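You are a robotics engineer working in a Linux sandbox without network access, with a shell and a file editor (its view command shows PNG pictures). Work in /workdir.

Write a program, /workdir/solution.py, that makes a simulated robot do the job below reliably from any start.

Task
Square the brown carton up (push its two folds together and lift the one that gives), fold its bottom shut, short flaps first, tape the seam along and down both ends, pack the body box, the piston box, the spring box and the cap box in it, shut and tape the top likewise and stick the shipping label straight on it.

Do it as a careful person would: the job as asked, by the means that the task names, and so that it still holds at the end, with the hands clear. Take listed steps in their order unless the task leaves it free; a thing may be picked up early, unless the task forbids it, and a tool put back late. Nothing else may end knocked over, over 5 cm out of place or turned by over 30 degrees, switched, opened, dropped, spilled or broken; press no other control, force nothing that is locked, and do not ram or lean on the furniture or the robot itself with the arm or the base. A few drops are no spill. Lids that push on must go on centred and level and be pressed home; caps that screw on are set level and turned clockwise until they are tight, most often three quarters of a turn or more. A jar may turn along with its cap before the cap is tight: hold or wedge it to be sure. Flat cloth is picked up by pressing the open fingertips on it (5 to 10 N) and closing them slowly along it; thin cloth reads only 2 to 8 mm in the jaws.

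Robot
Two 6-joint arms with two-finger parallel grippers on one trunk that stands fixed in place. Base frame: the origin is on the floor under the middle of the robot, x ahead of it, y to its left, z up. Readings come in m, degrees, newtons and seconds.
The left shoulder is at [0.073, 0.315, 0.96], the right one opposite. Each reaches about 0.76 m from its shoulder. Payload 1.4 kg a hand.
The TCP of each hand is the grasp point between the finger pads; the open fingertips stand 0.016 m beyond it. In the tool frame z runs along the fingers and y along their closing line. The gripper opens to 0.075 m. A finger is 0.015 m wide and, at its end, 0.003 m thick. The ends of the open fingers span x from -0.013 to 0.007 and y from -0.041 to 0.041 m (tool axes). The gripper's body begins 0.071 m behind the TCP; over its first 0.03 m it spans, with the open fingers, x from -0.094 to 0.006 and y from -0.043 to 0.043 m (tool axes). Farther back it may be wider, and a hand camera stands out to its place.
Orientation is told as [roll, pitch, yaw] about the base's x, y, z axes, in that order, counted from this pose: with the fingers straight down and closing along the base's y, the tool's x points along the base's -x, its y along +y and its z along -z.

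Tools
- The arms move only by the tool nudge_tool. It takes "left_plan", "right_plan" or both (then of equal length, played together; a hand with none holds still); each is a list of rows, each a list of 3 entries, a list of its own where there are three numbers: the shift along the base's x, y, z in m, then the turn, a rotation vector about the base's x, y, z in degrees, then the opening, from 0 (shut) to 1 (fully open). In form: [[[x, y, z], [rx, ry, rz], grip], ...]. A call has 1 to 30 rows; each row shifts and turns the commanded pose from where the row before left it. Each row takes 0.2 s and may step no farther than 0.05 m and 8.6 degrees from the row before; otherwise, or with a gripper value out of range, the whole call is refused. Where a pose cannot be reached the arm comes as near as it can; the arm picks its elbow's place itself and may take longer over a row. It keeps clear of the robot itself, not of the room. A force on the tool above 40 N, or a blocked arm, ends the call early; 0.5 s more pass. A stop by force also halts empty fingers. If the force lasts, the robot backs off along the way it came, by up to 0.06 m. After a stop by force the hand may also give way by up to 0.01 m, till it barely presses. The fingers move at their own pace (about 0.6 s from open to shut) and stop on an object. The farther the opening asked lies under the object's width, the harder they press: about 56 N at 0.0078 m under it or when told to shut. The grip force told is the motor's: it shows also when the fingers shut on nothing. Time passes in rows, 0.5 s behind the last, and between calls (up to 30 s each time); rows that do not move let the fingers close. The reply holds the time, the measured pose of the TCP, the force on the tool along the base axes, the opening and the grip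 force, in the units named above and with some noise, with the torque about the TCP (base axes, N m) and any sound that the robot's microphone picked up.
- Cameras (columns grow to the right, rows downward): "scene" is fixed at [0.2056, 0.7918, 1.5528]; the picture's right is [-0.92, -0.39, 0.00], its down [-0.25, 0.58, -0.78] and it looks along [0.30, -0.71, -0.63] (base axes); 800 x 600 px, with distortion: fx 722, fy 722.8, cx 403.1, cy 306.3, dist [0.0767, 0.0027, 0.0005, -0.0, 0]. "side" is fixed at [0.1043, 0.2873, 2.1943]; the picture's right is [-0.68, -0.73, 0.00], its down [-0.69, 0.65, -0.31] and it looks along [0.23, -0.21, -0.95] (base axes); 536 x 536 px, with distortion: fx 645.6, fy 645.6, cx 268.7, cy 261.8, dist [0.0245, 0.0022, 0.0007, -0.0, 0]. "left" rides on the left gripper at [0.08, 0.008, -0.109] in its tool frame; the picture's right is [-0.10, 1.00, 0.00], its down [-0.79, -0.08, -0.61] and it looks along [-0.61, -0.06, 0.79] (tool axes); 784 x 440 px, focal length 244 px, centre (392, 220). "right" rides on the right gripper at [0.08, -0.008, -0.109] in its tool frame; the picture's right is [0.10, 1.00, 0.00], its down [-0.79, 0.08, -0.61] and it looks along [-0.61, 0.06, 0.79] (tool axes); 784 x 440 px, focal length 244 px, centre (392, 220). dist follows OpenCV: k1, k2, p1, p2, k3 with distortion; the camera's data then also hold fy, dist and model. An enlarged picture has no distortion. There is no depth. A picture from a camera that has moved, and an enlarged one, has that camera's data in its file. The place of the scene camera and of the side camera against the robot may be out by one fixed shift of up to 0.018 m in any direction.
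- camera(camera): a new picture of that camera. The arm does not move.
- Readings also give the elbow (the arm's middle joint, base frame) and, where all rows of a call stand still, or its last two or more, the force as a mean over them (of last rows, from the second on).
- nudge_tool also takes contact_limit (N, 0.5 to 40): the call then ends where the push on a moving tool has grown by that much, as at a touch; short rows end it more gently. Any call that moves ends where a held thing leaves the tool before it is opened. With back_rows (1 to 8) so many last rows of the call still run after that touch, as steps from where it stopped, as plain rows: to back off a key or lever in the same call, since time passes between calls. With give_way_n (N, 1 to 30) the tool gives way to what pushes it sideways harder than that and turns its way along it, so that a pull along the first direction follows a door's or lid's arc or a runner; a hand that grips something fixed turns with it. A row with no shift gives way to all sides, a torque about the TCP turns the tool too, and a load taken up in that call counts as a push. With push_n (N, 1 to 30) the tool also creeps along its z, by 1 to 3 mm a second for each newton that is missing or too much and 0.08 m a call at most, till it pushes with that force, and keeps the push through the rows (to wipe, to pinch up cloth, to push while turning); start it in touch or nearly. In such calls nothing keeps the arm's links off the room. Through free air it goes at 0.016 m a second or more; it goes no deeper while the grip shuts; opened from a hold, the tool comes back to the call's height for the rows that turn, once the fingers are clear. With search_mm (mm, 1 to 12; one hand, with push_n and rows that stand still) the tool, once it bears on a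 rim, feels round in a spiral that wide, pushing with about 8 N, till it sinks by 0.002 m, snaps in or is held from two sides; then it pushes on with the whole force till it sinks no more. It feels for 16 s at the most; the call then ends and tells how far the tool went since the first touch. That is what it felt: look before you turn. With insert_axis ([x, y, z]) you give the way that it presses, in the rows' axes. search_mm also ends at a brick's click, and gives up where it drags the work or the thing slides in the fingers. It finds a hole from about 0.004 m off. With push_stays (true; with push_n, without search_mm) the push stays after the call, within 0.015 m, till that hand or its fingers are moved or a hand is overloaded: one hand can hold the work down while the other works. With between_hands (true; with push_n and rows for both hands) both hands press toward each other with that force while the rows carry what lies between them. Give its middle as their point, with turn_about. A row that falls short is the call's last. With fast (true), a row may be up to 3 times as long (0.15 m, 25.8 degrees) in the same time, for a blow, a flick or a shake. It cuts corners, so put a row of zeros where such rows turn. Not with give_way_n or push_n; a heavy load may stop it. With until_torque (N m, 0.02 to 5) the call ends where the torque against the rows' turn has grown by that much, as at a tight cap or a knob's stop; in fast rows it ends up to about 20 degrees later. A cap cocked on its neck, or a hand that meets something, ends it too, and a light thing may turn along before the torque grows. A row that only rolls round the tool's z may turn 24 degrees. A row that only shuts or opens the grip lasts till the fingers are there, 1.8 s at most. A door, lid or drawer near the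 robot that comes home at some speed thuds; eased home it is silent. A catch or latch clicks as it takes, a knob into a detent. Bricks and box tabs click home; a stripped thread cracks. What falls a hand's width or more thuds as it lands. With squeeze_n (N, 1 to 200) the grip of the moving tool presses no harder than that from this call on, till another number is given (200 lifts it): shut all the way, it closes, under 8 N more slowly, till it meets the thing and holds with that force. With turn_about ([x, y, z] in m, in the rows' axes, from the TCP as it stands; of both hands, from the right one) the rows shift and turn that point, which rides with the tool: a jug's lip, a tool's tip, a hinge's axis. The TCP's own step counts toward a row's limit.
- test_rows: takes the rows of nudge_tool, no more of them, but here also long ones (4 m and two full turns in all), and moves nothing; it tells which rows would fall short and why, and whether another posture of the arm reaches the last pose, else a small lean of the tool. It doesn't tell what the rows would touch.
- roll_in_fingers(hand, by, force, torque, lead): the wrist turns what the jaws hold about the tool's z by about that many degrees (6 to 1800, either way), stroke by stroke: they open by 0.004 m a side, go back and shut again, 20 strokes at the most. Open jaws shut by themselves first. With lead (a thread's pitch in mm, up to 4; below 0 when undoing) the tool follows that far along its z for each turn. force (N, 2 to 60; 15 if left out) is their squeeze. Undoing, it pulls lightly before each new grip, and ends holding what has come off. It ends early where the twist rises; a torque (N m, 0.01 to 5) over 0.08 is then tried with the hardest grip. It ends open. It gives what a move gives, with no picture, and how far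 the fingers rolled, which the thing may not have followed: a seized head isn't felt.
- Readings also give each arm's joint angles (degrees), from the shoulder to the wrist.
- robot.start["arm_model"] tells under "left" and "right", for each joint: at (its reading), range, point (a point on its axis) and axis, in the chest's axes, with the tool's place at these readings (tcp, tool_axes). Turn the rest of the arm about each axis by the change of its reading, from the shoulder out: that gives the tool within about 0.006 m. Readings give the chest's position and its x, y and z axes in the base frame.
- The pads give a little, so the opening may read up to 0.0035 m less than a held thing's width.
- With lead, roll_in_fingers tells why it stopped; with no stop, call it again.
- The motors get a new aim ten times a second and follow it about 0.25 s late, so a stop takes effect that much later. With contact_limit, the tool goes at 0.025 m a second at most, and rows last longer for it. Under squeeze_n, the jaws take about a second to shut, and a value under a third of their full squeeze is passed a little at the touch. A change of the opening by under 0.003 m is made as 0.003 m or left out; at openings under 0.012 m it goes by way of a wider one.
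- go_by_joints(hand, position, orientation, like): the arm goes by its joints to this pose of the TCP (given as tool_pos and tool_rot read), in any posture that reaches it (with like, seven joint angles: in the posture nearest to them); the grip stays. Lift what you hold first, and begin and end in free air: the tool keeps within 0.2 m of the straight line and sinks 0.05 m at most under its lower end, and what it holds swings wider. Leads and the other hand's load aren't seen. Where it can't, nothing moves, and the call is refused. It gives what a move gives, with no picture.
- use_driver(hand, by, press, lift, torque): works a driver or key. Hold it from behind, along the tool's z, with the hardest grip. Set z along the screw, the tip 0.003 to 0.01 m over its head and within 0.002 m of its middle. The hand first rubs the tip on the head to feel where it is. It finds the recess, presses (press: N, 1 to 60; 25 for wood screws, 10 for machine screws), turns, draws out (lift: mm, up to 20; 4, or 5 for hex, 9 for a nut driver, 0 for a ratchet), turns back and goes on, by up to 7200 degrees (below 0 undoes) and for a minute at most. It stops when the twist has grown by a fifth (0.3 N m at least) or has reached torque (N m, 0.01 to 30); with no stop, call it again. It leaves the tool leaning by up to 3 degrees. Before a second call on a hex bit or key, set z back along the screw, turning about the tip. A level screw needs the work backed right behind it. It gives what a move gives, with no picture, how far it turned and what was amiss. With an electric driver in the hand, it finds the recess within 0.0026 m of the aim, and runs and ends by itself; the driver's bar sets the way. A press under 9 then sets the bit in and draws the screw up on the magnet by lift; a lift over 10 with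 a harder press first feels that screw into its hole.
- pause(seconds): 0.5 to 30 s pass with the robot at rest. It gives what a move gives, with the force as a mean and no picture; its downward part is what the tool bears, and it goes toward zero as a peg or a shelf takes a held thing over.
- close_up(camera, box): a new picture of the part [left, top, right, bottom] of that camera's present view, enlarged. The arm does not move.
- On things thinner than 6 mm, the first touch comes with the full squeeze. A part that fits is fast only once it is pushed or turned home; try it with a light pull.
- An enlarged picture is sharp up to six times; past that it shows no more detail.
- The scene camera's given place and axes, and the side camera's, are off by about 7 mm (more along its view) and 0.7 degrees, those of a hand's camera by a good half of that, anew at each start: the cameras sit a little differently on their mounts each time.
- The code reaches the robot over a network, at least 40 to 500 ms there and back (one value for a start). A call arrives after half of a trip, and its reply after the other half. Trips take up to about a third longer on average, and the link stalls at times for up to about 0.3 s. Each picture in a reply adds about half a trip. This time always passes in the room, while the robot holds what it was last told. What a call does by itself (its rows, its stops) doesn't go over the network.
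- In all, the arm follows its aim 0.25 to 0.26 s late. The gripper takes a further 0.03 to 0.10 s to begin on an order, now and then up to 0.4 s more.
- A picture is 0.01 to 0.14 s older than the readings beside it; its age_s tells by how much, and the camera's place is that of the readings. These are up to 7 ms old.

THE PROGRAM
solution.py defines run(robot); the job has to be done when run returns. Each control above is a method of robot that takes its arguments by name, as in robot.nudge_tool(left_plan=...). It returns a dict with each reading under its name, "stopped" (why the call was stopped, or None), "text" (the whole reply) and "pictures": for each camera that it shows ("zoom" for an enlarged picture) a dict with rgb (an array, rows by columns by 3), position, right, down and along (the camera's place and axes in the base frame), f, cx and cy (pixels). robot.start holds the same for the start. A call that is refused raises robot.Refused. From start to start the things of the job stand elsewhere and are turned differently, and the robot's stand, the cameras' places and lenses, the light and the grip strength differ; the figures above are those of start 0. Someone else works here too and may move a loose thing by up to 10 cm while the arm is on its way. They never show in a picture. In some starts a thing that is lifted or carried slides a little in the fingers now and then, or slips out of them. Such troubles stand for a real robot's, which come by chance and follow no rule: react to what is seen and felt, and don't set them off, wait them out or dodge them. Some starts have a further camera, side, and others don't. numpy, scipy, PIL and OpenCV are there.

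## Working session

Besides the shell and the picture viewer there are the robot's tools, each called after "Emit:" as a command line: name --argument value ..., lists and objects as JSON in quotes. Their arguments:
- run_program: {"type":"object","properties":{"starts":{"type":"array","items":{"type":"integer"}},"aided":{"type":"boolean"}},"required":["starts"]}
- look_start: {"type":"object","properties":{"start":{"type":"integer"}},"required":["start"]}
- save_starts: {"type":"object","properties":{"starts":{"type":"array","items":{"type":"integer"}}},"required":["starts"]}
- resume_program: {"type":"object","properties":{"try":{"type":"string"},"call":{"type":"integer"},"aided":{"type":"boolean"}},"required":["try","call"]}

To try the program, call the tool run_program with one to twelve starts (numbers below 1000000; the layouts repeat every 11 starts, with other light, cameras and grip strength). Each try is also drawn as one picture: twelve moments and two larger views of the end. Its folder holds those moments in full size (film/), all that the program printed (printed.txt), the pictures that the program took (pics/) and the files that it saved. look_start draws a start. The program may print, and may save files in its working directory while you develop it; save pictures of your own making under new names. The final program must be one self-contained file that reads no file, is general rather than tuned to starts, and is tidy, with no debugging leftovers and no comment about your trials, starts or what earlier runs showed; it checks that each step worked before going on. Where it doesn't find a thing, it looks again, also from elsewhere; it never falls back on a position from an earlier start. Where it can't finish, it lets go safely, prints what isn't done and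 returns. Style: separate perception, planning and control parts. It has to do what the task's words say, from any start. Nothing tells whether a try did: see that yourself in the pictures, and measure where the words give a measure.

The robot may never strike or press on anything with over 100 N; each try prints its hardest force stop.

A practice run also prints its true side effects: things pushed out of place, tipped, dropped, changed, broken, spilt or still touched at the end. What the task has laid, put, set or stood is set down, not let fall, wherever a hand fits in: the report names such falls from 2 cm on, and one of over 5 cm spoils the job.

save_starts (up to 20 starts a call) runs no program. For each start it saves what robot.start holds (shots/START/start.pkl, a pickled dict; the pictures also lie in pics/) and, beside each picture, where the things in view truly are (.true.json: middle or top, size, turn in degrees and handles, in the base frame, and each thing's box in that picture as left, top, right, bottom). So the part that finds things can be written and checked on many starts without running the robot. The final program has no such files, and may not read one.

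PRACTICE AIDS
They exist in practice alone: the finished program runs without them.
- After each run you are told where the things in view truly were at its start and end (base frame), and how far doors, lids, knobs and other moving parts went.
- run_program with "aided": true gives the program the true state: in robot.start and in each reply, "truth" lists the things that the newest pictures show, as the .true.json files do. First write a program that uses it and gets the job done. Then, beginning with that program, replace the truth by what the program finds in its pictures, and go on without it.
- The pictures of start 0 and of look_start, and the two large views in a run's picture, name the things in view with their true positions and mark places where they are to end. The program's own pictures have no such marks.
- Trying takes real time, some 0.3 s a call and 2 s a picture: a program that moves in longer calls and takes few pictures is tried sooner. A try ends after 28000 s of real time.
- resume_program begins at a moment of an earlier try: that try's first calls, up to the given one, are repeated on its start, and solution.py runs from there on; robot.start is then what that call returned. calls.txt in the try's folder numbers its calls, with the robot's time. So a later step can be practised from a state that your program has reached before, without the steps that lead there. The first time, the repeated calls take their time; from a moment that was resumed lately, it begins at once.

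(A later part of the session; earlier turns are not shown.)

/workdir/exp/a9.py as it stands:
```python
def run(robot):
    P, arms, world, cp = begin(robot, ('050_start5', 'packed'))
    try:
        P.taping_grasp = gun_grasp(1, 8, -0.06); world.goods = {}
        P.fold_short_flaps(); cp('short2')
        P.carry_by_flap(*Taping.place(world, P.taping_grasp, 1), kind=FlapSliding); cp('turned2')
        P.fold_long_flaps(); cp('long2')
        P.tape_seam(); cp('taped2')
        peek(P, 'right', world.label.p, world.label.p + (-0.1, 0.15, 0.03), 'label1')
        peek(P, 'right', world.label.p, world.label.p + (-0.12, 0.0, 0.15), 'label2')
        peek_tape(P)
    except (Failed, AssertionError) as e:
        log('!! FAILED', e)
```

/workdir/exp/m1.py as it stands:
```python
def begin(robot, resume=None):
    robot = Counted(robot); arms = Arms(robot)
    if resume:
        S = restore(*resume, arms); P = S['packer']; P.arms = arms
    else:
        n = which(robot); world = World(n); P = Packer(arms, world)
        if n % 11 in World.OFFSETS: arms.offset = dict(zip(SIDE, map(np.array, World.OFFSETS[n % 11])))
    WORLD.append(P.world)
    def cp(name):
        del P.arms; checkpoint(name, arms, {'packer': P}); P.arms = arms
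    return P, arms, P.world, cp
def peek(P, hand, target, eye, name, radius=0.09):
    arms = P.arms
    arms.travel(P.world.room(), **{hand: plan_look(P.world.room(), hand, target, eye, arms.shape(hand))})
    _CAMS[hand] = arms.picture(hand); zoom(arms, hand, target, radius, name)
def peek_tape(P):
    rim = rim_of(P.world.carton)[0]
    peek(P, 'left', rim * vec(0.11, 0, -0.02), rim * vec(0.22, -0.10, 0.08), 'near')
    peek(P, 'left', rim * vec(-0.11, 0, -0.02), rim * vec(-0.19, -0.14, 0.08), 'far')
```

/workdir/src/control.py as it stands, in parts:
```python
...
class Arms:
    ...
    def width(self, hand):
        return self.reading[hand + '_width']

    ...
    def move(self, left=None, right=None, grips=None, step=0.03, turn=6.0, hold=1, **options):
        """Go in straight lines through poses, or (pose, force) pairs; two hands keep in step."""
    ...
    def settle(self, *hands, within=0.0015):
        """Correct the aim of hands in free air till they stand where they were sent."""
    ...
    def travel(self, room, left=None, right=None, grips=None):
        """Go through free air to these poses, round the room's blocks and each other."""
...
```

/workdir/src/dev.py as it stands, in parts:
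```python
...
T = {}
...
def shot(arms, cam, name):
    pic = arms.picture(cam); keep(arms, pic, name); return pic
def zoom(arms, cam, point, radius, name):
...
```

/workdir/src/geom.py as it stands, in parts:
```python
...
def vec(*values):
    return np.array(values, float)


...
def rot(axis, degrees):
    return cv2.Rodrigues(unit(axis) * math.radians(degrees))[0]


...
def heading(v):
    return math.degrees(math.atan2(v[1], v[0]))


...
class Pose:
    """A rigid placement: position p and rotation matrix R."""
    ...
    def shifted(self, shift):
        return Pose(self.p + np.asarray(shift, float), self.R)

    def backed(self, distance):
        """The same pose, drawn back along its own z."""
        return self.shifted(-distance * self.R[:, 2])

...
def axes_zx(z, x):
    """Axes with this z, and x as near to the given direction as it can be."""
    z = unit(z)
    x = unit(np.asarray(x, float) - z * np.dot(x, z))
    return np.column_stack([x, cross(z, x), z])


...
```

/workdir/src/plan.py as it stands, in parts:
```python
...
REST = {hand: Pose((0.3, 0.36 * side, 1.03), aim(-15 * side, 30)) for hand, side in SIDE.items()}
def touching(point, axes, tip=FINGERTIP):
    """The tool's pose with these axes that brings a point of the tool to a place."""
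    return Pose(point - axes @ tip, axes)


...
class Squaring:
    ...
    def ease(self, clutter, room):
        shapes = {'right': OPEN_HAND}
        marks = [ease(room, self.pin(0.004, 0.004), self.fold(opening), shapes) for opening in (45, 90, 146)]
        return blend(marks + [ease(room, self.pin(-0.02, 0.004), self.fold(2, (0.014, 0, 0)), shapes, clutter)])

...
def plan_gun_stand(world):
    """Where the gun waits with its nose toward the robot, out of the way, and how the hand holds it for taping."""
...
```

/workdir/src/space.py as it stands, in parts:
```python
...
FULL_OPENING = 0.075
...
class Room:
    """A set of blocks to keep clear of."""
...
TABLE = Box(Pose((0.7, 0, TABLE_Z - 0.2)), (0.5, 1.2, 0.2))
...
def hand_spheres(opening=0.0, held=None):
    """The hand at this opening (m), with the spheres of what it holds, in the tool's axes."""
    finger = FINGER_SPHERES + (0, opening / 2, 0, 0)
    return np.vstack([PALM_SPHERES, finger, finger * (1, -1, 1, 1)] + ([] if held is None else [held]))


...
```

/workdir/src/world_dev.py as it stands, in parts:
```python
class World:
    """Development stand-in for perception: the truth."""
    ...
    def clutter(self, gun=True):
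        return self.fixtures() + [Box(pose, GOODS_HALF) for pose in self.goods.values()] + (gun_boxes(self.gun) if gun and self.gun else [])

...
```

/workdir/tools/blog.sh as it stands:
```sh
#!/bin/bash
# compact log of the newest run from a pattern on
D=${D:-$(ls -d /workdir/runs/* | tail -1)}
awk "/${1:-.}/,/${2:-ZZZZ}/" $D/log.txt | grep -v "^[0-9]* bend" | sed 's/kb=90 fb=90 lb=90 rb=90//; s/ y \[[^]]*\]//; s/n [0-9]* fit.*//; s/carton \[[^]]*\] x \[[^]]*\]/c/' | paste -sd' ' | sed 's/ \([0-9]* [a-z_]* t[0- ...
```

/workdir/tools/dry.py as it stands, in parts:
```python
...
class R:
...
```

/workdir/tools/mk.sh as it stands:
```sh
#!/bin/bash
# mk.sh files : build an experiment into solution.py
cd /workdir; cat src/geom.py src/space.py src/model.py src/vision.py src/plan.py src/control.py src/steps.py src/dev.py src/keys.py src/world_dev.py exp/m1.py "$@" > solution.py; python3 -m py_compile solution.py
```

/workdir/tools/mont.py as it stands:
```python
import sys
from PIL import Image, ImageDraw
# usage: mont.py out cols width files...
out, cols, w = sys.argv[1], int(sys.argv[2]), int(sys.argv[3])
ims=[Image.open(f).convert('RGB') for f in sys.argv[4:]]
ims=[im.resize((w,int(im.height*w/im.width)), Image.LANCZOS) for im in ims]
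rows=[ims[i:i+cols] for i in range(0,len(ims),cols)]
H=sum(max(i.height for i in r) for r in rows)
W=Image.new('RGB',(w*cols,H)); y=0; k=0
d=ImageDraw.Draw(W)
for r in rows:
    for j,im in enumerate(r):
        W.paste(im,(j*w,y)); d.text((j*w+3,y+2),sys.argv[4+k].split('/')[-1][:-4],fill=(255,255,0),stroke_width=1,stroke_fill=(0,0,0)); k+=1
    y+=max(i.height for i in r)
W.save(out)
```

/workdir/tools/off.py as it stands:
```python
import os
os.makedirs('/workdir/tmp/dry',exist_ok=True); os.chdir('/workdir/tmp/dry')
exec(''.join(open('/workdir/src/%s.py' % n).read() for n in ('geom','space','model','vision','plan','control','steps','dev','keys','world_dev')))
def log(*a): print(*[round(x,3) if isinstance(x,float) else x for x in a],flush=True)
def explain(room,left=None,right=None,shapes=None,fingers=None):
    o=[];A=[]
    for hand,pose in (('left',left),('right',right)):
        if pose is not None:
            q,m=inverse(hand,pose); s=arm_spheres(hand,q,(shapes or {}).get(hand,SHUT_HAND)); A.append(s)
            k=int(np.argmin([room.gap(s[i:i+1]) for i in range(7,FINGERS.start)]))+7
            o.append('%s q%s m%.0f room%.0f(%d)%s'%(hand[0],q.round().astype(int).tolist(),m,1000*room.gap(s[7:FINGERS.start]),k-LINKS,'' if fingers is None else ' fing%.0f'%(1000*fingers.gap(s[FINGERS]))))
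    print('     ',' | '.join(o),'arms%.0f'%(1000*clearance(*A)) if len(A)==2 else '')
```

Emit:
resume_program --try "051_start5" --call 417 --aided true

```text
start 5: the program ran to its end; ended at 757 s after 1 calls; force stops 0; side effects: none; picture: runs/054_start5/film.png
truly, at the start (base frame, m): brown carton middle [0.545, 0.173, 0.742], turned -88.0 degrees; body box middle [0.437, 0.437, 0.762], turned -88.0 degrees; brown carton inside top [0.503, 0.172, 0.818], turned -88.0 degrees; piston box middle [0.437, 0.349, 0.762], turned -93.0 degrees; spring box middle [0.559, 0.437, 0.762], turned -91.0 degrees; cap box middle [0.559, 0.349, 0.762], turned -87.0 degrees; shipping label middle [0.433, -0.351, 0.815], turned -106.0 degrees; brown carton back bottom flap middle [0.464, 0.021, 0.751], turned to 0.0 degrees (shut 90.0, open 0.0); brown carton right bottom flap middle [0.468, -0.009, 0.744], turned to -0.0 degrees (shut 90.0, open 0.0); brown carton front bottom flap middle [0.459, 0.171, 0.742], turned to 0.0 degrees (shut 90.0, open 0.0); brown carton left bottom flap middle [0.462, 0.201, 0.748], turned to 0.0 degrees (shut 90.0, open 0.0); brown carton back wall middle [0.55, 0.023, 0.751], turned to 178.0 degrees (shut 90.0, open 0.0); brown carton left wall middle [0.544, 0.203, 0.748], turned to 2.0 degrees (shut 90.0, open 0.0); red tape gun middle [0.538, -0.175, 0.769], turned -2.0 degrees; grey goods tray middle [0.498, 0.393, 0.745], turned -90.0 degrees; brown carton back top flap middle [0.636, 0.026, 0.751], turned to 0.0 degrees (shut 90.0, open 0.0)
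truly, at the end (base frame, m): brown carton middle [0.356, 0.077, 0.79], turned 76.0 degrees; body box middle [0.456, 0.396, 0.762], turned -3.0 degrees; brown carton inside top [0.43, 0.059, 0.748], turned 76.0 degrees; piston box middle [0.45, 0.012, 0.764], turned 170.0 degrees; spring box middle [0.559, 0.437, 0.762], turned -91.0 degrees; cap box middle [0.559, 0.349, 0.762], turned -87.0 degrees; shipping label middle [0.433, -0.351, 0.815], turned -106.0 degrees; brown carton front top flap middle [0.355, 0.077, 0.876], turned to -0.7 degrees (shut 90.0, open 0.0); brown carton back top flap middle [0.505, 0.044, 0.876], turned to 1.0 degrees (shut 90.0, open 0.0); brown carton right top flap middle [0.456, 0.163, 0.872], turned to 1.2 degrees (shut 90.0, open 0.0); brown carton left top flap middle [0.405, -0.043, 0.872], turned to 0.5 degrees (shut 90.0, open 0.0); brown carton right wall middle [0.457, 0.164, 0.79], turned to 88.5 degrees (shut 90.0, open 0.0); brown carton back wall middle [0.506, 0.044, 0.79], turned to 91.5 degrees (shut 90.0, open 0.0); brown carton left wall middle [0.405, -0.043, 0.79], turned to 88.5 degrees (shut 90.0, open 0.0); brown carton right bottom flap middle [0.448, 0.127, 0.746], turned to 89.8 degrees (shut 90.0, open 0.0); brown carton front bottom flap middle [0.393, 0.068, 0.742], turned to 90.1 degrees (shut 90.0, open 0.0)
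truly, parts that move: brown carton back bottom flap turns from 90 (shut) to 0 (open) degrees: 0 at the start, 0 to 0 on the way, 0 at the end; brown carton right bottom flap turns from 90 (shut) to 0 (open) degrees: -0 at the start, -0 to 89.8 on the way, 89.8 at the end; brown carton front bottom flap turns from 90 (shut) to 0 (open) degrees: 0 at the start, 0 to 90.1 on the way, 90.1 at the end; brown carton left bottom flap turns from 90 (shut) to 0 (open) degrees: 0 at the start, 0 to 0 on the way, 0 at the end; brown carton back wall turns from 90 (shut) to 0 (open) degrees: 178 at the start, 91.5 to 178 on the way, 91.5 at the end; brown carton left wall turns from 90 (shut) to 0 (open) degrees: 2 at the start, 2 to 88.5 on the way, 88.5 at the end; brown carton back top flap turns from 90 (shut) to 0 (open) degrees: 0 at the start, 0 to 1 on the way, 1 at the end; brown carton front top flap turns from 90 (shut) to 0 (open) degrees: -0.7 at the start, -0.7 to -0.7 on the way, -0.7 at the end
```

```bash
cd /workdir && D=$(ls -d runs/* | tail -1); CUT=230 tools/blog.sh | grep -E "^goal|!|==|plan|roller|tilt|gun|fold_sho" | sed 's/L [0-9].* w[0-9]* c/ c/; s/R [0-9].* w[0-9]* //' | cut -c1-130; python3 tools/mont.py tmp/m.png 2 784 $D/label1.png $D/label2.png $D/near.png $D/far.png $(ls $D/z*.png | tail -2) 2>&1 | tail -1
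```

```text
plan fold [45.21 39.56 -3.28 -0.24 68. 38.25 0.48 0.83] 0.444
418 approach t756 L 425 82 1005 e -58 -121 102/39 -7 18 F 0 0 -1 w60 | ! 418 ['left hand out of reach, approached as far as the ar
!! FAILED an arm was stopped on its way
FileNotFoundError: [Errno 2] No such file or directory: 'runs/054_start5/label1.png'ls: cannot access 'runs/054_start5/z*.png': No such file or directory
```

Emit:
resume_program --try "050_start5" --call 416 --aided true

```text
start 5: the program ran to its end; ended at 746 s after 1 calls; force stops 1, the hardest at 56 N; side effects: goods tray is still touched; spares spring is still touched; picture: runs/055_start5/film.png
truly, at the start (base frame, m): brown carton middle [0.545, 0.173, 0.742], turned -88.0 degrees; body box middle [0.437, 0.437, 0.762], turned -88.0 degrees; brown carton inside top [0.503, 0.172, 0.818], turned -88.0 degrees; piston box middle [0.437, 0.349, 0.762], turned -93.0 degrees; spring box middle [0.559, 0.437, 0.762], turned -91.0 degrees; cap box middle [0.559, 0.349, 0.762], turned -87.0 degrees; shipping label middle [0.433, -0.351, 0.815], turned -106.0 degrees; brown carton back bottom flap middle [0.464, 0.021, 0.751], turned to 0.0 degrees (shut 90.0, open 0.0); brown carton right bottom flap middle [0.468, -0.009, 0.744], turned to -0.0 degrees (shut 90.0, open 0.0); brown carton front bottom flap middle [0.459, 0.171, 0.742], turned to 0.0 degrees (shut 90.0, open 0.0); brown carton left bottom flap middle [0.462, 0.201, 0.748], turned to 0.0 degrees (shut 90.0, open 0.0); brown carton back wall middle [0.55, 0.023, 0.751], turned to 178.0 degrees (shut 90.0, open 0.0); brown carton left wall middle [0.544, 0.203, 0.748], turned to 2.0 degrees (shut 90.0, open 0.0); red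 tape gun middle [0.538, -0.175, 0.769], turned -2.0 degrees; grey goods tray middle [0.498, 0.393, 0.745], turned -90.0 degrees; brown carton back top flap middle [0.636, 0.026, 0.751], turned to 0.0 degrees (shut 90.0, open 0.0)
truly, at the end (base frame, m): brown carton middle [0.361, 0.075, 0.79], turned 76.0 degrees; body box middle [0.397, 0.021, 0.764], turned -19.0 degrees; brown carton inside top [0.436, 0.057, 0.748], turned 76.0 degrees; piston box middle [0.46, 0.005, 0.764], turned 164.0 degrees; spring box middle [0.561, 0.466, 0.762], turned -59.0 degrees; cap box middle [0.479, 0.098, 0.764], turned -20.0 degrees; shipping label middle [0.433, -0.351, 0.815], turned -106.0 degrees; grey goods tray middle [0.517, 0.418, 0.745], turned -91.0 degrees; orange t-shirt middle [0.703, 0.643, 0.78], its own corners (two of the hem, then the upper outer ends) [[0.747, 0.584, 0.745], [0.699, 0.62, 0.745], [0.71, 0.742, 0.745], [0.786, 0.604, 0.745]], the middle of its top edge [0.696, 0.668, 0.801], 17% lying open; shirt basket middle [0.701, 0.647, 0.765], turned -90.0 degrees; label feeder middle [0.458, -0.358, 0.777], turned -106.0 degrees; brown carton right wall middle [0.462, 0.162, 0.79], turned to 88.5 degrees (shut 90.0, open 0.0); red tape gun middle [0.42, -0.206, 0.769], turned 167.0 degrees; brown carton right top flap middle [0.462, 0.162, 0.872], turned to 1.2 degrees (shut 90.0, open 0.0); brown carton right bottom flap middle [0.453, 0.125, 0.746], turned to 89.8 degrees (shut 90.0, open 0.0); brown carton left top flap middle [0.411, -0.045, 0.872], turned to 0.5 degrees (shut 90.0, open 0.0)
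truly, parts that move: brown carton back bottom flap turns from 90 (shut) to 0 (open) degrees: 0 at the start, 0 to 89.9 on the way, 89.9 at the end; brown carton right bottom flap turns from 90 (shut) to 0 (open) degrees: -0 at the start, -0 to 89.8 on the way, 89.8 at the end; brown carton front bottom flap turns from 90 (shut) to 0 (open) degrees: 0 at the start, 0 to 90.1 on the way, 90.1 at the end; brown carton left bottom flap turns from 90 (shut) to 0 (open) degrees: 0 at the start, 0 to 89.8 on the way, 89.8 at the end; brown carton back wall turns from 90 (shut) to 0 (open) degrees: 178 at the start, 91.5 to 178 on the way, 91.5 at the end; brown carton left wall turns from 90 (shut) to 0 (open) degrees: 2 at the start, 2 to 88.5 on the way, 88.5 at the end; brown carton back top flap turns from 90 (shut) to 0 (open) degrees: 0 at the start, -1.1 to 1 on the way, -0.1 at the end; brown carton left top flap turns from 90 (shut) to 0 (open) degrees: 0.6 at the start, 0.5 to 0.6 on the way, 0.5 at the end
```

```bash
cd /workdir && D=$(ls -d runs/* | tail -1); CUT=230 tools/blog.sh | grep -E "^goal|!|==|plan|roller|tilt|gun|fold_sho" | sed 's/L [0-9].* w[0-9]* c/ c/; s/R [0-9].* w[0-9]* //' | cut -c1-130; python3 tools/mont.py tmp/m.png 2 784 $D/label1.png $D/label2.png $D/near.png $D/far.png $(ls $D/z*.png | tail -2) 2>&1 | tail -1
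```

```text
plan fold [45.21 39.56 -3.28 -0.24 68. 38.25 0.48 0.83] 0.444 !! margin 418 left -1.6 [ 3. 40. 72. 74. 49. -103.]
418 approach t746 L 501 486 820 e 18 282 -83/100 29 -63 F -2 -0 7 w59 | ! 418 ['left hand out of reach, approached as far as the a
!! FAILED an arm was stopped on its way
FileNotFoundError: [Errno 2] No such file or directory: 'runs/055_start5/label1.png'ls: cannot access 'runs/055_start5/z*.png': No such file or directory
```

```bash
cd /workdir && sed -i "s/'packed'))/'short2'))/; /P.fold_short_flaps/d" exp/a9.py && tools/mk.sh exp/a9.py
```

```text
(no output)
```

Emit:
resume_program --try "050_start5" --call 448 --aided true

```text
start 5: the program ran to its end; ended at 1064 s after 164 calls; force stops 0; side effects: none; picture: runs/056_start5/film.png
truly, at the start (base frame, m): brown carton middle [0.545, 0.173, 0.742], turned -88.0 degrees; body box middle [0.437, 0.437, 0.762], turned -88.0 degrees; brown carton inside top [0.503, 0.172, 0.818], turned -88.0 degrees; piston box middle [0.437, 0.349, 0.762], turned -93.0 degrees; spring box middle [0.559, 0.437, 0.762], turned -91.0 degrees; cap box middle [0.559, 0.349, 0.762], turned -87.0 degrees; shipping label middle [0.433, -0.351, 0.815], turned -106.0 degrees; brown carton back bottom flap middle [0.464, 0.021, 0.751], turned to 0.0 degrees (shut 90.0, open 0.0); brown carton right bottom flap middle [0.468, -0.009, 0.744], turned to -0.0 degrees (shut 90.0, open 0.0); brown carton front bottom flap middle [0.459, 0.171, 0.742], turned to 0.0 degrees (shut 90.0, open 0.0); brown carton left bottom flap middle [0.462, 0.201, 0.748], turned to 0.0 degrees (shut 90.0, open 0.0); brown carton back wall middle [0.55, 0.023, 0.751], turned to 178.0 degrees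 (shut 90.0, open 0.0); brown carton left wall middle [0.544, 0.203, 0.748], turned to 2.0 degrees (shut 90.0, open 0.0); red tape gun middle [0.538, -0.175, 0.769], turned -2.0 degrees; grey goods tray middle [0.498, 0.393, 0.745], turned -90.0 degrees; brown carton back top flap middle [0.636, 0.026, 0.751], turned to 0.0 degrees (shut 90.0, open 0.0)
truly, at the end (base frame, m): brown carton middle [0.589, 0.088, 0.79], turned -15.0 degrees; shipping label middle [0.433, -0.351, 0.815], turned -106.0 degrees; brown carton right top flap middle [0.635, -0.004, 0.834], turned to 89.9 degrees (shut 90.0, open 0.0); brown carton right wall middle [0.672, -0.014, 0.79], turned to 89.5 degrees (shut 90.0, open 0.0); brown carton front top flap middle [0.579, 0.051, 0.838], turned to 90.2 degrees (shut 90.0, open 0.0); label feeder middle [0.458, -0.358, 0.777], turned -106.0 degrees; brown carton back top flap middle [0.56, -0.024, 0.838], turned to 90.1 degrees (shut 90.0, open 0.0); brown carton back wall middle [0.55, -0.061, 0.79], turned to 90.5 degrees (shut 90.0, open 0.0); brown carton left top flap middle [0.503, 0.032, 0.834], turned to 89.9 degrees (shut 90.0, open 0.0); brown carton back bottom flap middle [0.56, -0.024, 0.742], turned to 90.0 degrees (shut 90.0, open 0.0); red tape gun middle [0.421, -0.204, 0.769], turned 166.0 degrees; leaflet middle [0.878, 0.08, 0.873], turned -100.0 degrees; brown carton left wall middle [0.466, 0.041, 0.79], turned to 89.5 degrees (shut 90.0, open 0.0); blue t-shirt middle [0.702, -0.419, 0.78], its own corners (two of the hem, then the upper outer ends) [[0.746, -0.478, 0.745], [0.698, -0.442, 0.745], [0.709, -0.32, 0.745], [0.785, -0.458, 0.745]], the middle of its top edge [0.695, -0.394, 0.801], 17% lying open;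 shirt basket middle [0.7, -0.415, 0.765], turned -90.0 degrees; grey goods tray middle [0.498, 0.393, 0.745], turned -90.0 degrees
truly, parts that move: brown carton back bottom flap turns from 90 (shut) to 0 (open) degrees: 0 at the start, 0 to 90 on the way, 90 at the end; brown carton right bottom flap turns from 90 (shut) to 0 (open) degrees: -0 at the start, -0 to 89.7 on the way, 89.7 at the end; brown carton front bottom flap turns from 90 (shut) to 0 (open) degrees: 0 at the start, 0 to 90 on the way, 90 at the end; brown carton left bottom flap turns from 90 (shut) to 0 (open) degrees: 0 at the start, 0 to 89.7 on the way, 89.7 at the end; brown carton back wall turns from 90 (shut) to 0 (open) degrees: 178 at the start, 90.4 to 178 on the way, 90.5 at the end; brown carton left wall turns from 90 (shut) to 0 (open) degrees: 2 at the start, 2 to 89.6 on the way, 89.5 at the end; brown carton back top flap turns from 90 (shut) to 0 (open) degrees: 0 at the start, -1.7 to 90.3 on the way, 90.1 at the end; brown carton right top flap turns from 90 (shut) to 0 (open) degrees: 80.5 at the start, 80.4 to 90 on the way, 89.9 at the end
```

```bash
cd /workdir && D=$(ls -d runs/* | tail -1); CUT=230 tools/blog.sh | grep -E "^goal|!|==|plan|roller|tilt|gun|fold_sho" | sed 's/L [0-9].* w[0-9]* c/ c/; s/R [0-9].* w[0-9]* //' | cut -c1-130; python3 tools/mont.py tmp/m.png 2 784 $D/label1.png $D/label2.png $D/near.png $D/far.png $(ls $D/z*.png | tail -2) 2>&1 | tail -1
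```

```text
plan tape place [ 0.57 0.02 160. 12.2 36.44 54. 0.06 80. -43.02 -47.83] 0.181 
plan flap carry [ 0.002 -34.55 0.029 -0. 0.002 0. 0.259] [((180, 'left', 'front', 1), 0.92), ((0, 'right', 'back', 1), 0.93)]
== checkpoint turned2 call 463 
plan fold [ 52.72 -39.75 -55.25 5. 24. 9.59 0. 0.08 34.19] 0.267
goal 4 fold 8.0 shift 3 strength 0.828 low [-3] c open 88 kt=4 lt=80 rt=80 
goal 20.0 fold 14.0 shift 1 strength 0.936 low [-3] c open 88 kt=8 ft=6 lt=80 rt=80 
goal 26.0 fold 16.0 shift 1 strength 1.116 low [-4] c open 89 kt=10 ft=8 lt=80 rt=81 
goal 28.0 fold 18.0 shift 1 strength 1.296 low [-4] c open 89 kt=12 ft=8 lt=80 rt=81 
goal 30.0 fold 20.0 shift 1 strength 1.476 low [-5] c open 89 kt=14 ft=9 lt=80 rt=81 
goal 32.0 fold 24.0 shift 1 strength 1.62 low [-5] c open 89 kt=16 ft=11 lt=80 rt=82 
goal 36.0 fold 26.0 shift 2 strength 1.8 low [-5] c open 90 kt=19 ft=11 lt=80 rt=82 
goal 38.0 fold 28.0 shift 3 strength 1.98 low [-6] c open 90 kt=19 ft=13 lt=80 rt=82 
goal 40.0 fold 28.0 shift 5 strength 2.196 low [-7] c open 90 kt=20 ft=14 lt=81 rt=82 
goal 40.0 fold 30.0 shift 7 strength 2.3 low [-9] c open 90 kt=21 ft=16 lt=81 rt=83 
goal 42.0 fold 32.0 shift 8 strength 2.3 low [-9] c open 90 kt=22 ft=17 lt=82 rt=83 
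goal 44.0 fold 36.0 shift 9 strength 2.3 low [-9] c open 90 kt=24 ft=18 lt=82 rt=84 
goal 48.0 fold 38.0 shift 10 strength 2.3 low [-10] c open 90 kt=26 ft=19 lt=83 rt=84 
goal 50.0 fold 40.0 shift 11 strength 2.3 low [-11] c open 90 kt=29 ft=19 lt=83 rt=85 
goal 52.0 fold 60.0 shift 11 strength 2.156 low [-13] c open 90 kt=53 ft=20 lt=87 rt=87 
goal 72.0 fold 82.0 shift 12 strength 1.976 low [-8] c open 90 kt=82 ft=11 lt=89 rt=89 
goal 90 fold 92.0 shift 8 strength 1.94 low [1] c open 90 kt=90 ft=7 lt=90 rt=90 
goal 4 fold 6.0 shift 0 strength 0.864 low [-1] c open 90 kt=90 ft=7 lt=90 rt=90 
goal 18.0 fold 16.0 shift 1 strength 0.9 low [-4] c open 90 kt=90 ft=15 lt=90 rt=90 
goal 28.0 fold 20.0 shift 1 strength 1.044 low [0] c open 90 kt=90 ft=20 lt=90 rt=90 
goal 32.0 fold 22.0 shift 1 strength 1.224 low [2] c open 90 kt=90 ft=24 lt=90 rt=90 
goal 34.0 fold 26.0 shift 1 strength 1.368 low [4] c open 90 kt=90 ft=28 lt=90 rt=90 
goal 38.0 fold 32.0 shift 1 strength 1.476 low [6] c open 90 kt=90 ft=36 lt=90 rt=90 
goal 44.0 fold 42.0 shift 1 strength 1.512 low [7] c open 90 kt=90 ft=46 lt=90 rt=90 
goal 54.0 fold 58.0 shift 1 strength 1.44 low [7] c open 90 kt=90 ft=61 lt=90 rt=90 
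goal 70.0 fold 82.0 shift 1 strength 1.224 low [-4] c open 90 kt=90 ft=85 lt=90 rt=90 
goal 90 fold 88.0 shift 1 strength 1.26 low [-3] c open 90 kt=90 ft=90 lt=90 rt=90 
== checkpoint long2 call 547
548 take_gun t939 R 481 -204 843 e 1 -3 -3/0 0 0 F -2 0 -0 w54
549 take_gun t940 R 480 -204 769 e -0 -3 -2/0 0 0 F -0 0 1 w54
553 take_gun t946 
plan tape [ 14. 3.91 54.09 0.06 80. -41.29 -59.31] 0.227 !! margin 555 right -8.0 [ 13. 74. 14. 18. 31. -27.]
560 roll t964 roller [-118.848 0.703 -48.668] shift [ 0. -0.422 0. ]
561 roll t967 L 484 41 856 e -2 5 -3/1 0 1 F -3 2 17 w28 | ! 561 ['heard: rip, rip'] roller [-115.483 0.259 -16.967] shift [ 0. -0
562 roll t968 L 482 41 855 e -4 5 -4/1 1 1 F -2 2 18 w28 | roller [-118.427 1.614 -14.147] shift [ 1.517 -1.546 0. ]
563 roll t971 roller [-91.291 -0.686 15.725] shift [ 1.517 -1.134 0. ]
567 roll t975 ! 567 ['heard: rip'] roller [-87.7 -0.84 9.107] shift [ 1.517 -0.63 0. ]
568 roll t976 ! 568 ['heard: rip'] roller [-55.503 -0.474 7.355] shift [ 1.517 -0.346 0. ]
571 roll t988 ! 571 ['heard: rip, rip'] roller [-2.848 3.722 5.457] shift [ 1.517 -2.579 -1.645]
572 roll t993 ! 572 ['heard: rip, rip, rip'] roller [52.075 1.438 4.5 ] shift [ 1.517 -3.442 -1.645]
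573 roll t997 ! 573 ['heard: rip, rip, rip'] roller [98.612 1.575 3.769] shift [ 1.517 -4.387 -1.645]
574 roll t998 roller [98.098 -0.696 6.036] shift [ 1.517 -3.969 -1.645]
575 roll t1001 roller [135.17 0.057 -32.148] shift [ 1.517 -4.003 -2.964]
579 roll t1004 ! 579 ['heard: rip'] roller [113.999 -3.095 -20.541] shift [ 1.517 -2.146 -2.964]
580 roll t1006 L 519 101 843 e -5 0 -4/-1 2 -1 F 1 -0 15 w0 | ! 580 ['heard: rip'] roller [111.758 -7.262 -34.744] shift [-3.001 2
581 roll t1008 ! 581 ['heard: rip'] roller [111.695 -5.016 -48.896] shift [-3.001 5.22 -2.964] c open 90 kt=90 ft=90 lt=90 rt=90 g
585 tape_nea t1010 tilt 46 [111.707 0.442 -49.304]
586 tape_nea t1011 ! 586 ['heard: snap'] tilt 40 [111.973 0.157 -48.805]
592 put_gun t1027 R 483 -203 853 e 3 -2 -3/-0 -1 -0 F 1 -0 -4 w22
593 put_gun t1029 R 481 -204 780 e 1 -2 -3/0 -1 -0 F 0 -0 -4 w22
596 put_gun t1032 R 480 -200 771 e 0 1 -0/0 -0 -0 F -0 0 2 w22
598 put_gun t1035 c open 90 kt=90 ft=90 lt=90 rt=90 gun true-FK [ 0.008 -0.003 -0.072] roller in rim [0.237 0.199 0.009] ['red tap
== checkpoint taped2 call 600 
plan look [ -0. -0. 0. 37.66 -54.91 84.43] 0.564
plan look [ 0. 0. 0. 17.78 0.9 -9.92] 0.58
plan look [ -0. 0. 0. 40.87 -13.74 69.43] 0.58
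plan look [ -0.07 0.03 -0.02 46.77 -55. 99.43] 0.058
```

View /workdir/tmp/m.png

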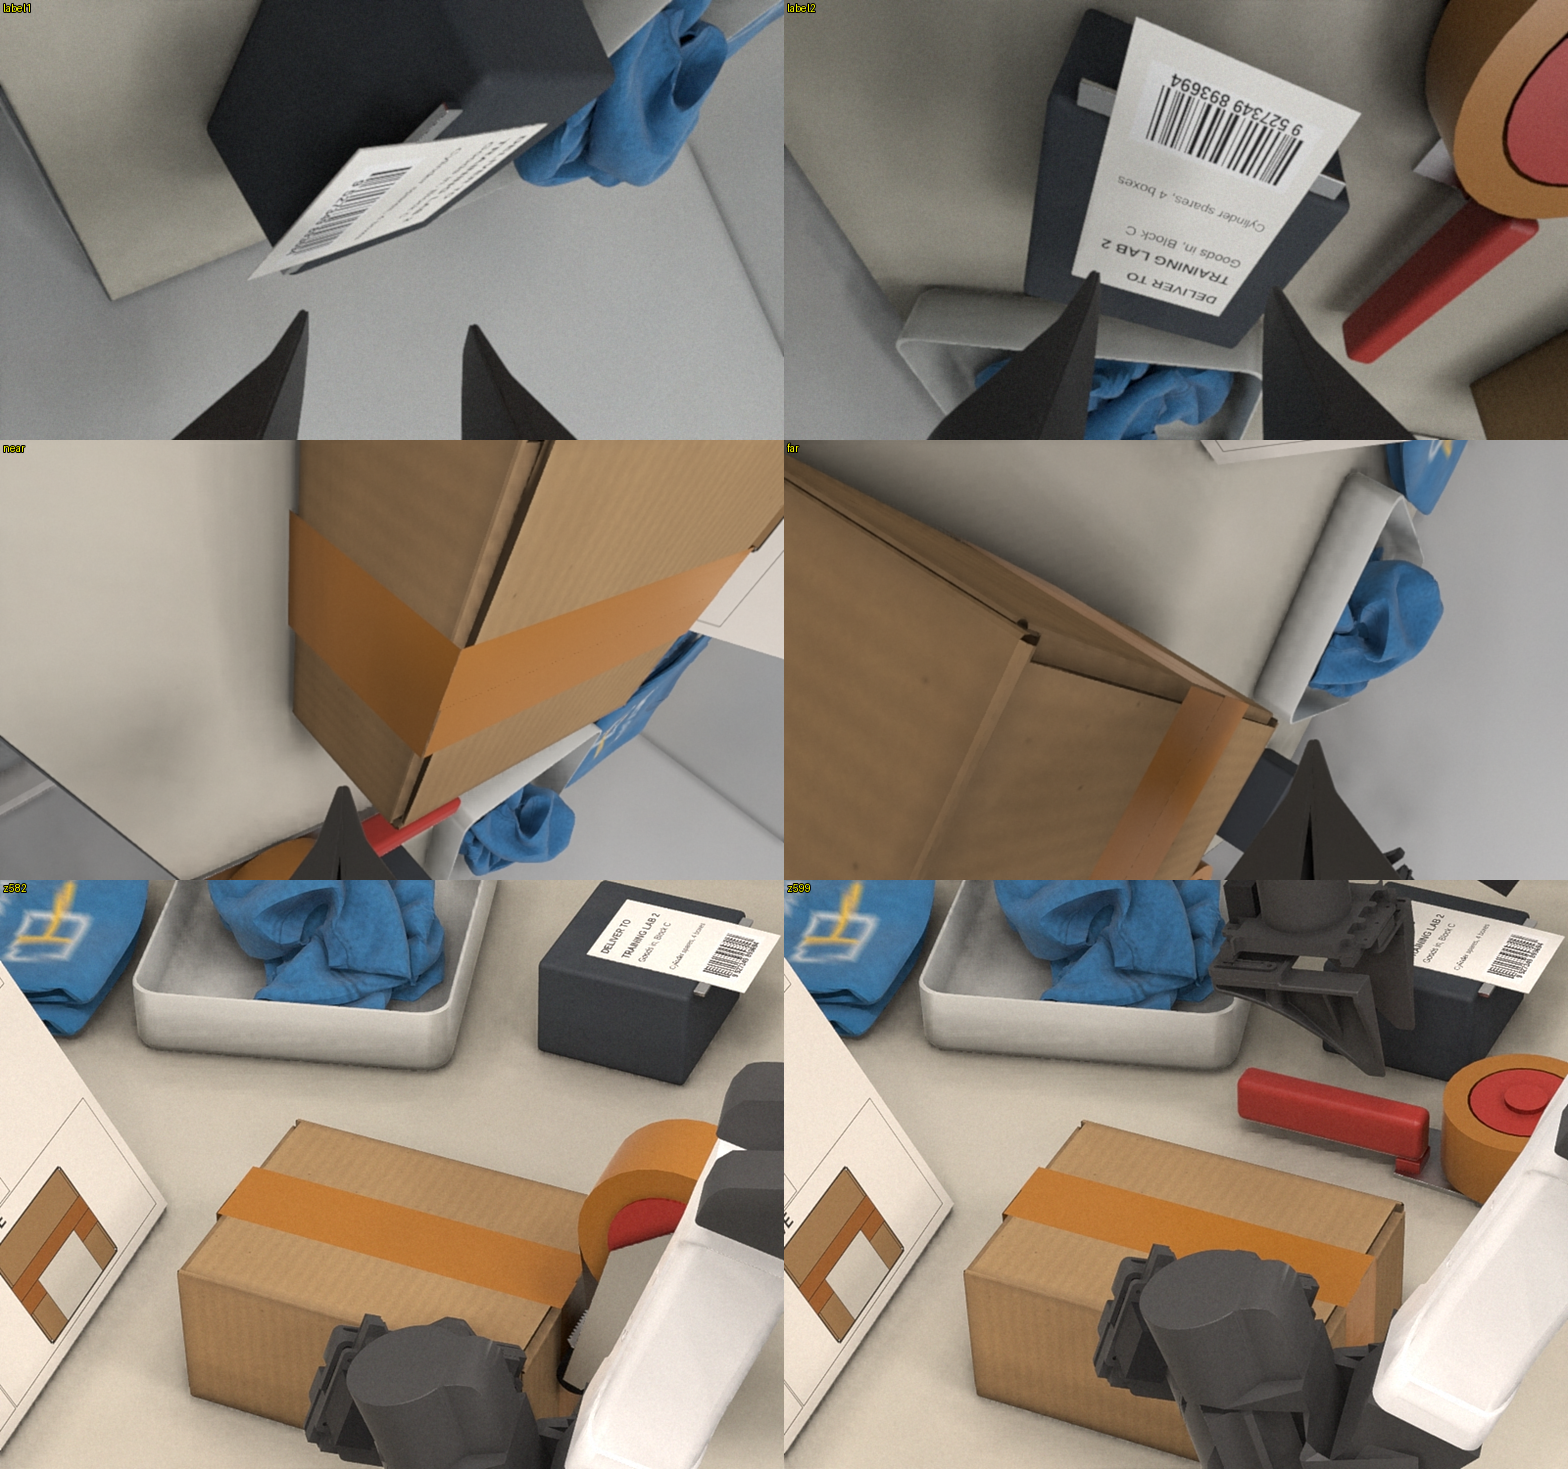

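```bash
cd /workdir; cat > tmp/q10.py <<'E'
exec(open('/workdir/tools/off.py').read())
def log(*a): pass
for n in range(11):
  w=World(n); w.gun=plan_gun_stand(w)[0]; L=w.label
  room=Room([TABLE]+w.clutter()); o=[]
  for yaw in (0,-30,30,-60):
    s=''
    for facing in (1,-1):
      ok=[]
      for p in range(0,85,5):
        d=rot(Z,yaw)@vec(0,math.cos(math.radians(p)),-math.sin(math.radians(p)))
        hand=L*touching(vec(0,-0.043,0),axes_zx(d,facing*rot(Z,yaw)@X))
        m=min(ease(room,right=h,shapes={'right':hand_spheres(0.03)}) for h in (hand,hand.backed(0.03),hand.shifted(0.05*Z)))
        if m>0.1: ok.append(p)
      s+=' %s'%('%2d-%2d'%(ok[0],ok[-1]) if ok else '  -  ')
    o.append('yaw %d:%s'%(yaw,s))
  print(n,L.p[:2],round(heading(L.R[:,1])),*o,sep=' | ')
E
python3 tmp/q10.py; grep -n "JOINT_RANGE\|JOINT_STIFF" src/geom.py | head -3; grep -n "^def \|^class " src/geom.py | tr '\n' ' '
```

```text
0 | [ 0.502 -0.382] | -25 | yaw 0: 25-80 25-80 | yaw -30: 30-80   -   | yaw 30: 25-80 30-80 | yaw -60: 45-80   -  
1 | [ 0.381 -0.491] | -11 | yaw 0: 45-80 35-80 | yaw -30: 40-80 45-80 | yaw 30:   -   30-80 | yaw -60: 45-80   -  
2 | [ 0.331 -0.387] | 10 | yaw 0:   -   50-80 | yaw -30: 60-80 55-80 | yaw 30:   -   55-80 | yaw -60: 55-80 75-80
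3 | [ 0.422 -0.337] | -7 | yaw 0: 45-80 45-80 | yaw -30: 30-80   -   | yaw 30:   -   30-80 | yaw -60: 45-80   -  
4 | [ 0.424 -0.428] | -13 | yaw 0: 45-80 35-80 | yaw -30: 30-80 40-80 | yaw 30:   -   30-80 | yaw -60: 45-80   -  
5 | [ 0.433 -0.351] | -16 | yaw 0: 35-80 45-80 | yaw -30: 30-80   -   | yaw 30: 45-80 30-80 | yaw -60: 45-80   -  
6 | [ 0.377 -0.33 ] | 0 | yaw 0: 55-80 50-80 | yaw -30: 35-80 60-80 | yaw 30:   -   30-80 | yaw -60: 45-80   -  
7 | [ 0.429 -0.471] | 7 | yaw 0:   -   15-80 | yaw -30: 35-80 35-80 | yaw 30:   -   50-80 | yaw -60: 45-80 35-80
8 | [ 0.435 -0.424] | -8 | yaw 0: 40-80 35-80 | yaw -30: 30-80 40-80 | yaw 30:   -   30-80 | yaw -60: 45-80   -  
9 | [ 0.425 -0.48 ] | -17 | yaw 0: 40-80 35-80 | yaw -30: 30-80 35-80 | yaw 30:   -   30-80 | yaw -60: 45-80   -  
10 | [ 0.437 -0.316] | -16 | yaw 0: 30-80 45-80 | yaw -30: 30-80   -   | yaw 30: 45-80 30-80 | yaw -60: 45-80   -  
131:JOINT_RANGE = np.array([[-148, 173], [-88, 118], [2, 175], [-88, 88], [2, 178], [-118, 118]], float)
193:    margin = min(np.min(q - JOINT_RANGE[:, 0]), np.min(JOINT_RANGE[:, 1] - q), math.degrees(bend) - 8)
199:JOINT_STIFFNESS = np.array([80.0, 80.0, 80.0, 10.0, 10.0, 10.0])
15:def vec(*values): 19:def unit(v): 24:def cross(a, b): 28:def rot(axis, degrees): 32:def rotvec(matrix): 37:def from_rotvec(degrees): 41:def wrap(degrees, period=360.0): 45:def heading(v): 49:def level(degrees): 53:class Pose: 92:def nudged(pose, values): 97:def from_rpy(rpy): 101:def to_rpy(R): 105:def axes_zx(z, x): 112:def axes_zy(z, y): 118:def aim(yaw, lean=0.0, roll=0.0): 134:def arm_base(hand): 138:def chain(hand, q): 165:def forward(hand, q): 169:def inverse(hand, pose): 202:def jacobian(hand, q, point): 
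```

```bash
cd /workdir && cat > exp/l1.py <<'E'
def run(robot):
    P, arms, world, cp = begin(robot)
    L = world.label
    def look(name):
        zoom(arms, 'scene', L.p + (-0.03, 0, 0.02), 0.09, name); t = T.get('shipping label'); log('   label', t, 'w', arms.width('right'))
    try:
        zoom(arms, 'scene', vec(0.8, 0.08, 0.83), 0.2, 'board')
        p, facing, w = 50, 1, 0.026
        axes = L.R @ axes_zx(vec(0, math.cos(math.radians(p)), -math.sin(math.radians(p))), facing * X)
        s = -np.sign(axes[2, 1])
        hand = lambda w, up, back=0.0: touching(L * vec(0, -0.057 - back, up), axes, vec(0, s * w / 2, 0.003))
        arms.travel(world.room(), left=REST['left'], right=hand(w, 0.03, 0.03), grips={'right': w / FULL_OPENING})
        arms.move(right=[hand(w, -0.005, 0.02), hand(w, -0.007)], step=0.008)
        arms.settle('right'); look('l0')
        arms.move(right=hand(w, 0.01), step=0.004); look('l1')
        arms.move(right=hand(0, 0.016), grips={'right': 0}, step=0.005, hold=3); look('l2')
        arms.move(right=hand(0, 0.04), step=0.005); look('l3')
        arms.move(right=hand(0, 0.09), step=0.01); look('l4')
        shot(arms, 'right', 'l5')
        arms.move(right=Pose(hand(0, 0.09).p + (0.06, 0, 0), L.R @ rot(X, 15) @ L.R.T @ axes), step=0.01); look('l6')
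    except (Failed, AssertionError) as e:
        log('!! FAILED', e)
E
tools/mk.sh exp/l1.py && python3 tools/dry.py 5
```

```text
start 5 calls 18 t 17
```

Emit:
run_program --starts '[5]' --aided true

```text
start 5: the program ran to its end; ended at 20 s after 16 calls; force stops 0; side effects: ship label is still touched; picture: runs/057_start5/film.png
truly, at the start (base frame, m): brown carton middle [0.545, 0.173, 0.742], turned -88.0 degrees; body box middle [0.437, 0.437, 0.762], turned -88.0 degrees; brown carton inside top [0.503, 0.172, 0.818], turned -88.0 degrees; piston box middle [0.437, 0.349, 0.762], turned -93.0 degrees; spring box middle [0.559, 0.437, 0.762], turned -91.0 degrees; cap box middle [0.559, 0.349, 0.762], turned -87.0 degrees; shipping label middle [0.433, -0.351, 0.815], turned -106.0 degrees; brown carton back bottom flap middle [0.464, 0.021, 0.751], turned to 0.0 degrees (shut 90.0, open 0.0); brown carton right bottom flap middle [0.468, -0.009, 0.744], turned to -0.0 degrees (shut 90.0, open 0.0); brown carton front bottom flap middle [0.459, 0.171, 0.742], turned to 0.0 degrees (shut 90.0, open 0.0); brown carton left bottom flap middle [0.462, 0.201, 0.748], turned to 0.0 degrees (shut 90.0, open 0.0); brown carton back wall middle [0.55, 0.023, 0.751], turned to 178.0 degrees (shut 90.0, open 0.0); brown carton left wall middle [0.544, 0.203, 0.748], turned to 2.0 degrees (shut 90.0, open 0.0); red tape gun middle [0.538, -0.175, 0.769], turned -2.0 degrees; grey goods tray middle [0.498, 0.393, 0.745], turned -90.0 degrees; brown carton back top flap middle [0.636, 0.026, 0.751], turned to 0.0 degrees (shut 90.0, open 0.0)
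truly, at the end (base frame, m): brown carton middle [0.545, 0.173, 0.742], turned -88.0 degrees; body box middle [0.437, 0.437, 0.762], turned -88.0 degrees; brown carton inside top [0.503, 0.172, 0.818], turned -88.0 degrees; piston box middle [0.437, 0.349, 0.762], turned -93.0 degrees; spring box middle [0.559, 0.437, 0.762], turned -91.0 degrees; cap box middle [0.559, 0.349, 0.762], turned -87.0 degrees; shipping label middle [0.474, -0.35, 0.869], turned -107.0 degrees; label feeder middle [0.458, -0.358, 0.777], turned -106.0 degrees; red tape gun middle [0.538, -0.175, 0.769], turned -2.0 degrees; blue t-shirt middle [0.702, -0.419, 0.78], its own corners (two of the hem, then the upper outer ends) [[0.746, -0.478, 0.745], [0.698, -0.442, 0.745], [0.709, -0.32, 0.745], [0.785, -0.458, 0.745]], the middle of its top edge [0.695, -0.394, 0.801], 17% lying open; shirt basket middle [0.7, -0.415, 0.765], turned -90.0 degrees; grey goods tray middle [0.498, 0.393, 0.745], turned -90.0 degrees; brown carton left bottom flap middle [0.462, 0.201, 0.748], turned to 0.0 degrees (shut 90.0, open 0.0); brown carton right bottom flap middle [0.468, -0.009, 0.744], turned to -0.0 degrees (shut 90.0, open 0.0); brown carton front bottom flap middle [0.459, 0.171, 0.742], turned to 0.0 degrees (shut 90.0, open 0.0); brown carton back bottom flap middle [0.464, 0.021, 0.751], turned to 0.0 degrees (shut 90.0, open 0.0)
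truly, parts that move: brown carton back bottom flap turns from 90 (shut) to 0 (open) degrees: 0 at the start, 0 to 0 on the way, 0 at the end; brown carton right bottom flap turns from 90 (shut) to 0 (open) degrees: -0 at the start, -0 to -0 on the way, -0 at the end; brown carton front bottom flap turns from 90 (shut) to 0 (open) degrees: 0 at the start, 0 to 0 on the way, 0 at the end; brown carton left bottom flap turns from 90 (shut) to 0 (open) degrees: 0 at the start, 0 to 0 on the way, 0 at the end; brown carton back wall turns from 90 (shut) to 0 (open) degrees: 178 at the start, 178 to 178 on the way, 178 at the end; brown carton left wall turns from 90 (shut) to 0 (open) degrees: 2 at the start, 2 to 2 on the way, 2 at the end; brown carton back top flap turns from 90 (shut) to 0 (open) degrees: 0 at the start, 0 to 0 on the way, 0 at the end
```

```bash
cd /workdir && D=$(ls -d runs/* | tail -1); cut -c1-200 $D/log.txt; python3 tools/mont.py tmp/m.png 3 600 $D/board.png $D/l?.png
```

```text
2 run t5 L 298 360 1032 e -2 -0 2/0 -0 0 F -0 0 0 w75 | R 356 -328 856 e -1 2 1/-0 -0 0 F 1 1 -1 w26
3 run t7 R 383 -337 817 e -3 1 -2/-0 1 0 F -0 1 0 w26
4 settle t8 R 387 -337 818 e 1 0 -0/-0 0 0 F -1 1 0 w26
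   label {'name': 'shipping label', 'centre': [0.433, -0.351, 0.815], 'size': [0.076, 0.114, 0.0], 'yaw': -106.0, 'tilt': 0, 'foot_top_z': [0.814, 0.816]} w 0.026
6 run t10 R 390 -338 840 e 4 -0 4/0 -1 -0 F -0 0 -1 w26
   label {'name': 'shipping label', 'centre': [0.434, -0.352, 0.822], 'size': [0.076, 0.114, 0.0], 'yaw': -106.0, 'tilt': 0, 'foot_top_z': [0.815, 0.829]} w 0.026
8 run t12 R 386 -334 842 e 10 0 9/-0 -3 -1 F 4 1 -3 w0
   label {'name': 'shipping label', 'centre': [0.433, -0.351, 0.829], 'size': [0.076, 0.114, 0.0], 'yaw': -107.0, 'tilt': 0, 'foot_top_z': [0.815, 0.844]} w 0.0
10 run t15 R 379 -336 861 e 2 -1 3/-0 -1 -1 F 1 -0 0 w0
   label {'name': 'shipping label', 'centre': [0.423, -0.352, 0.838], 'size': [0.076, 0.114, 0.0], 'yaw': -107.0, 'tilt': 22, 'foot_top_z': [0.815, 0.861]} w 0.0
12 run t17 R 378 -336 910 e 2 -2 3/-0 -1 -1 F 1 0 -1 w0
   label {'name': 'shipping label', 'centre': [0.406, -0.347, 0.864], 'size': [0.076, 0.114, 0.0], 'yaw': -107.0, 'tilt': 58, 'foot_top_z': [0.817, 0.911]} w 0.0
15 run t20 R 437 -336 907 e 1 -2 -1/-0 -0 -0 F 2 -0 1 w0
   label {'name': 'shipping label', 'centre': [0.474, -0.35, 0.869], 'size': [0.076, 0.114, 0.0], 'yaw': -107.0, 'tilt': 47, 'foot_top_z': [0.83, 0.909]} w 0.0
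```

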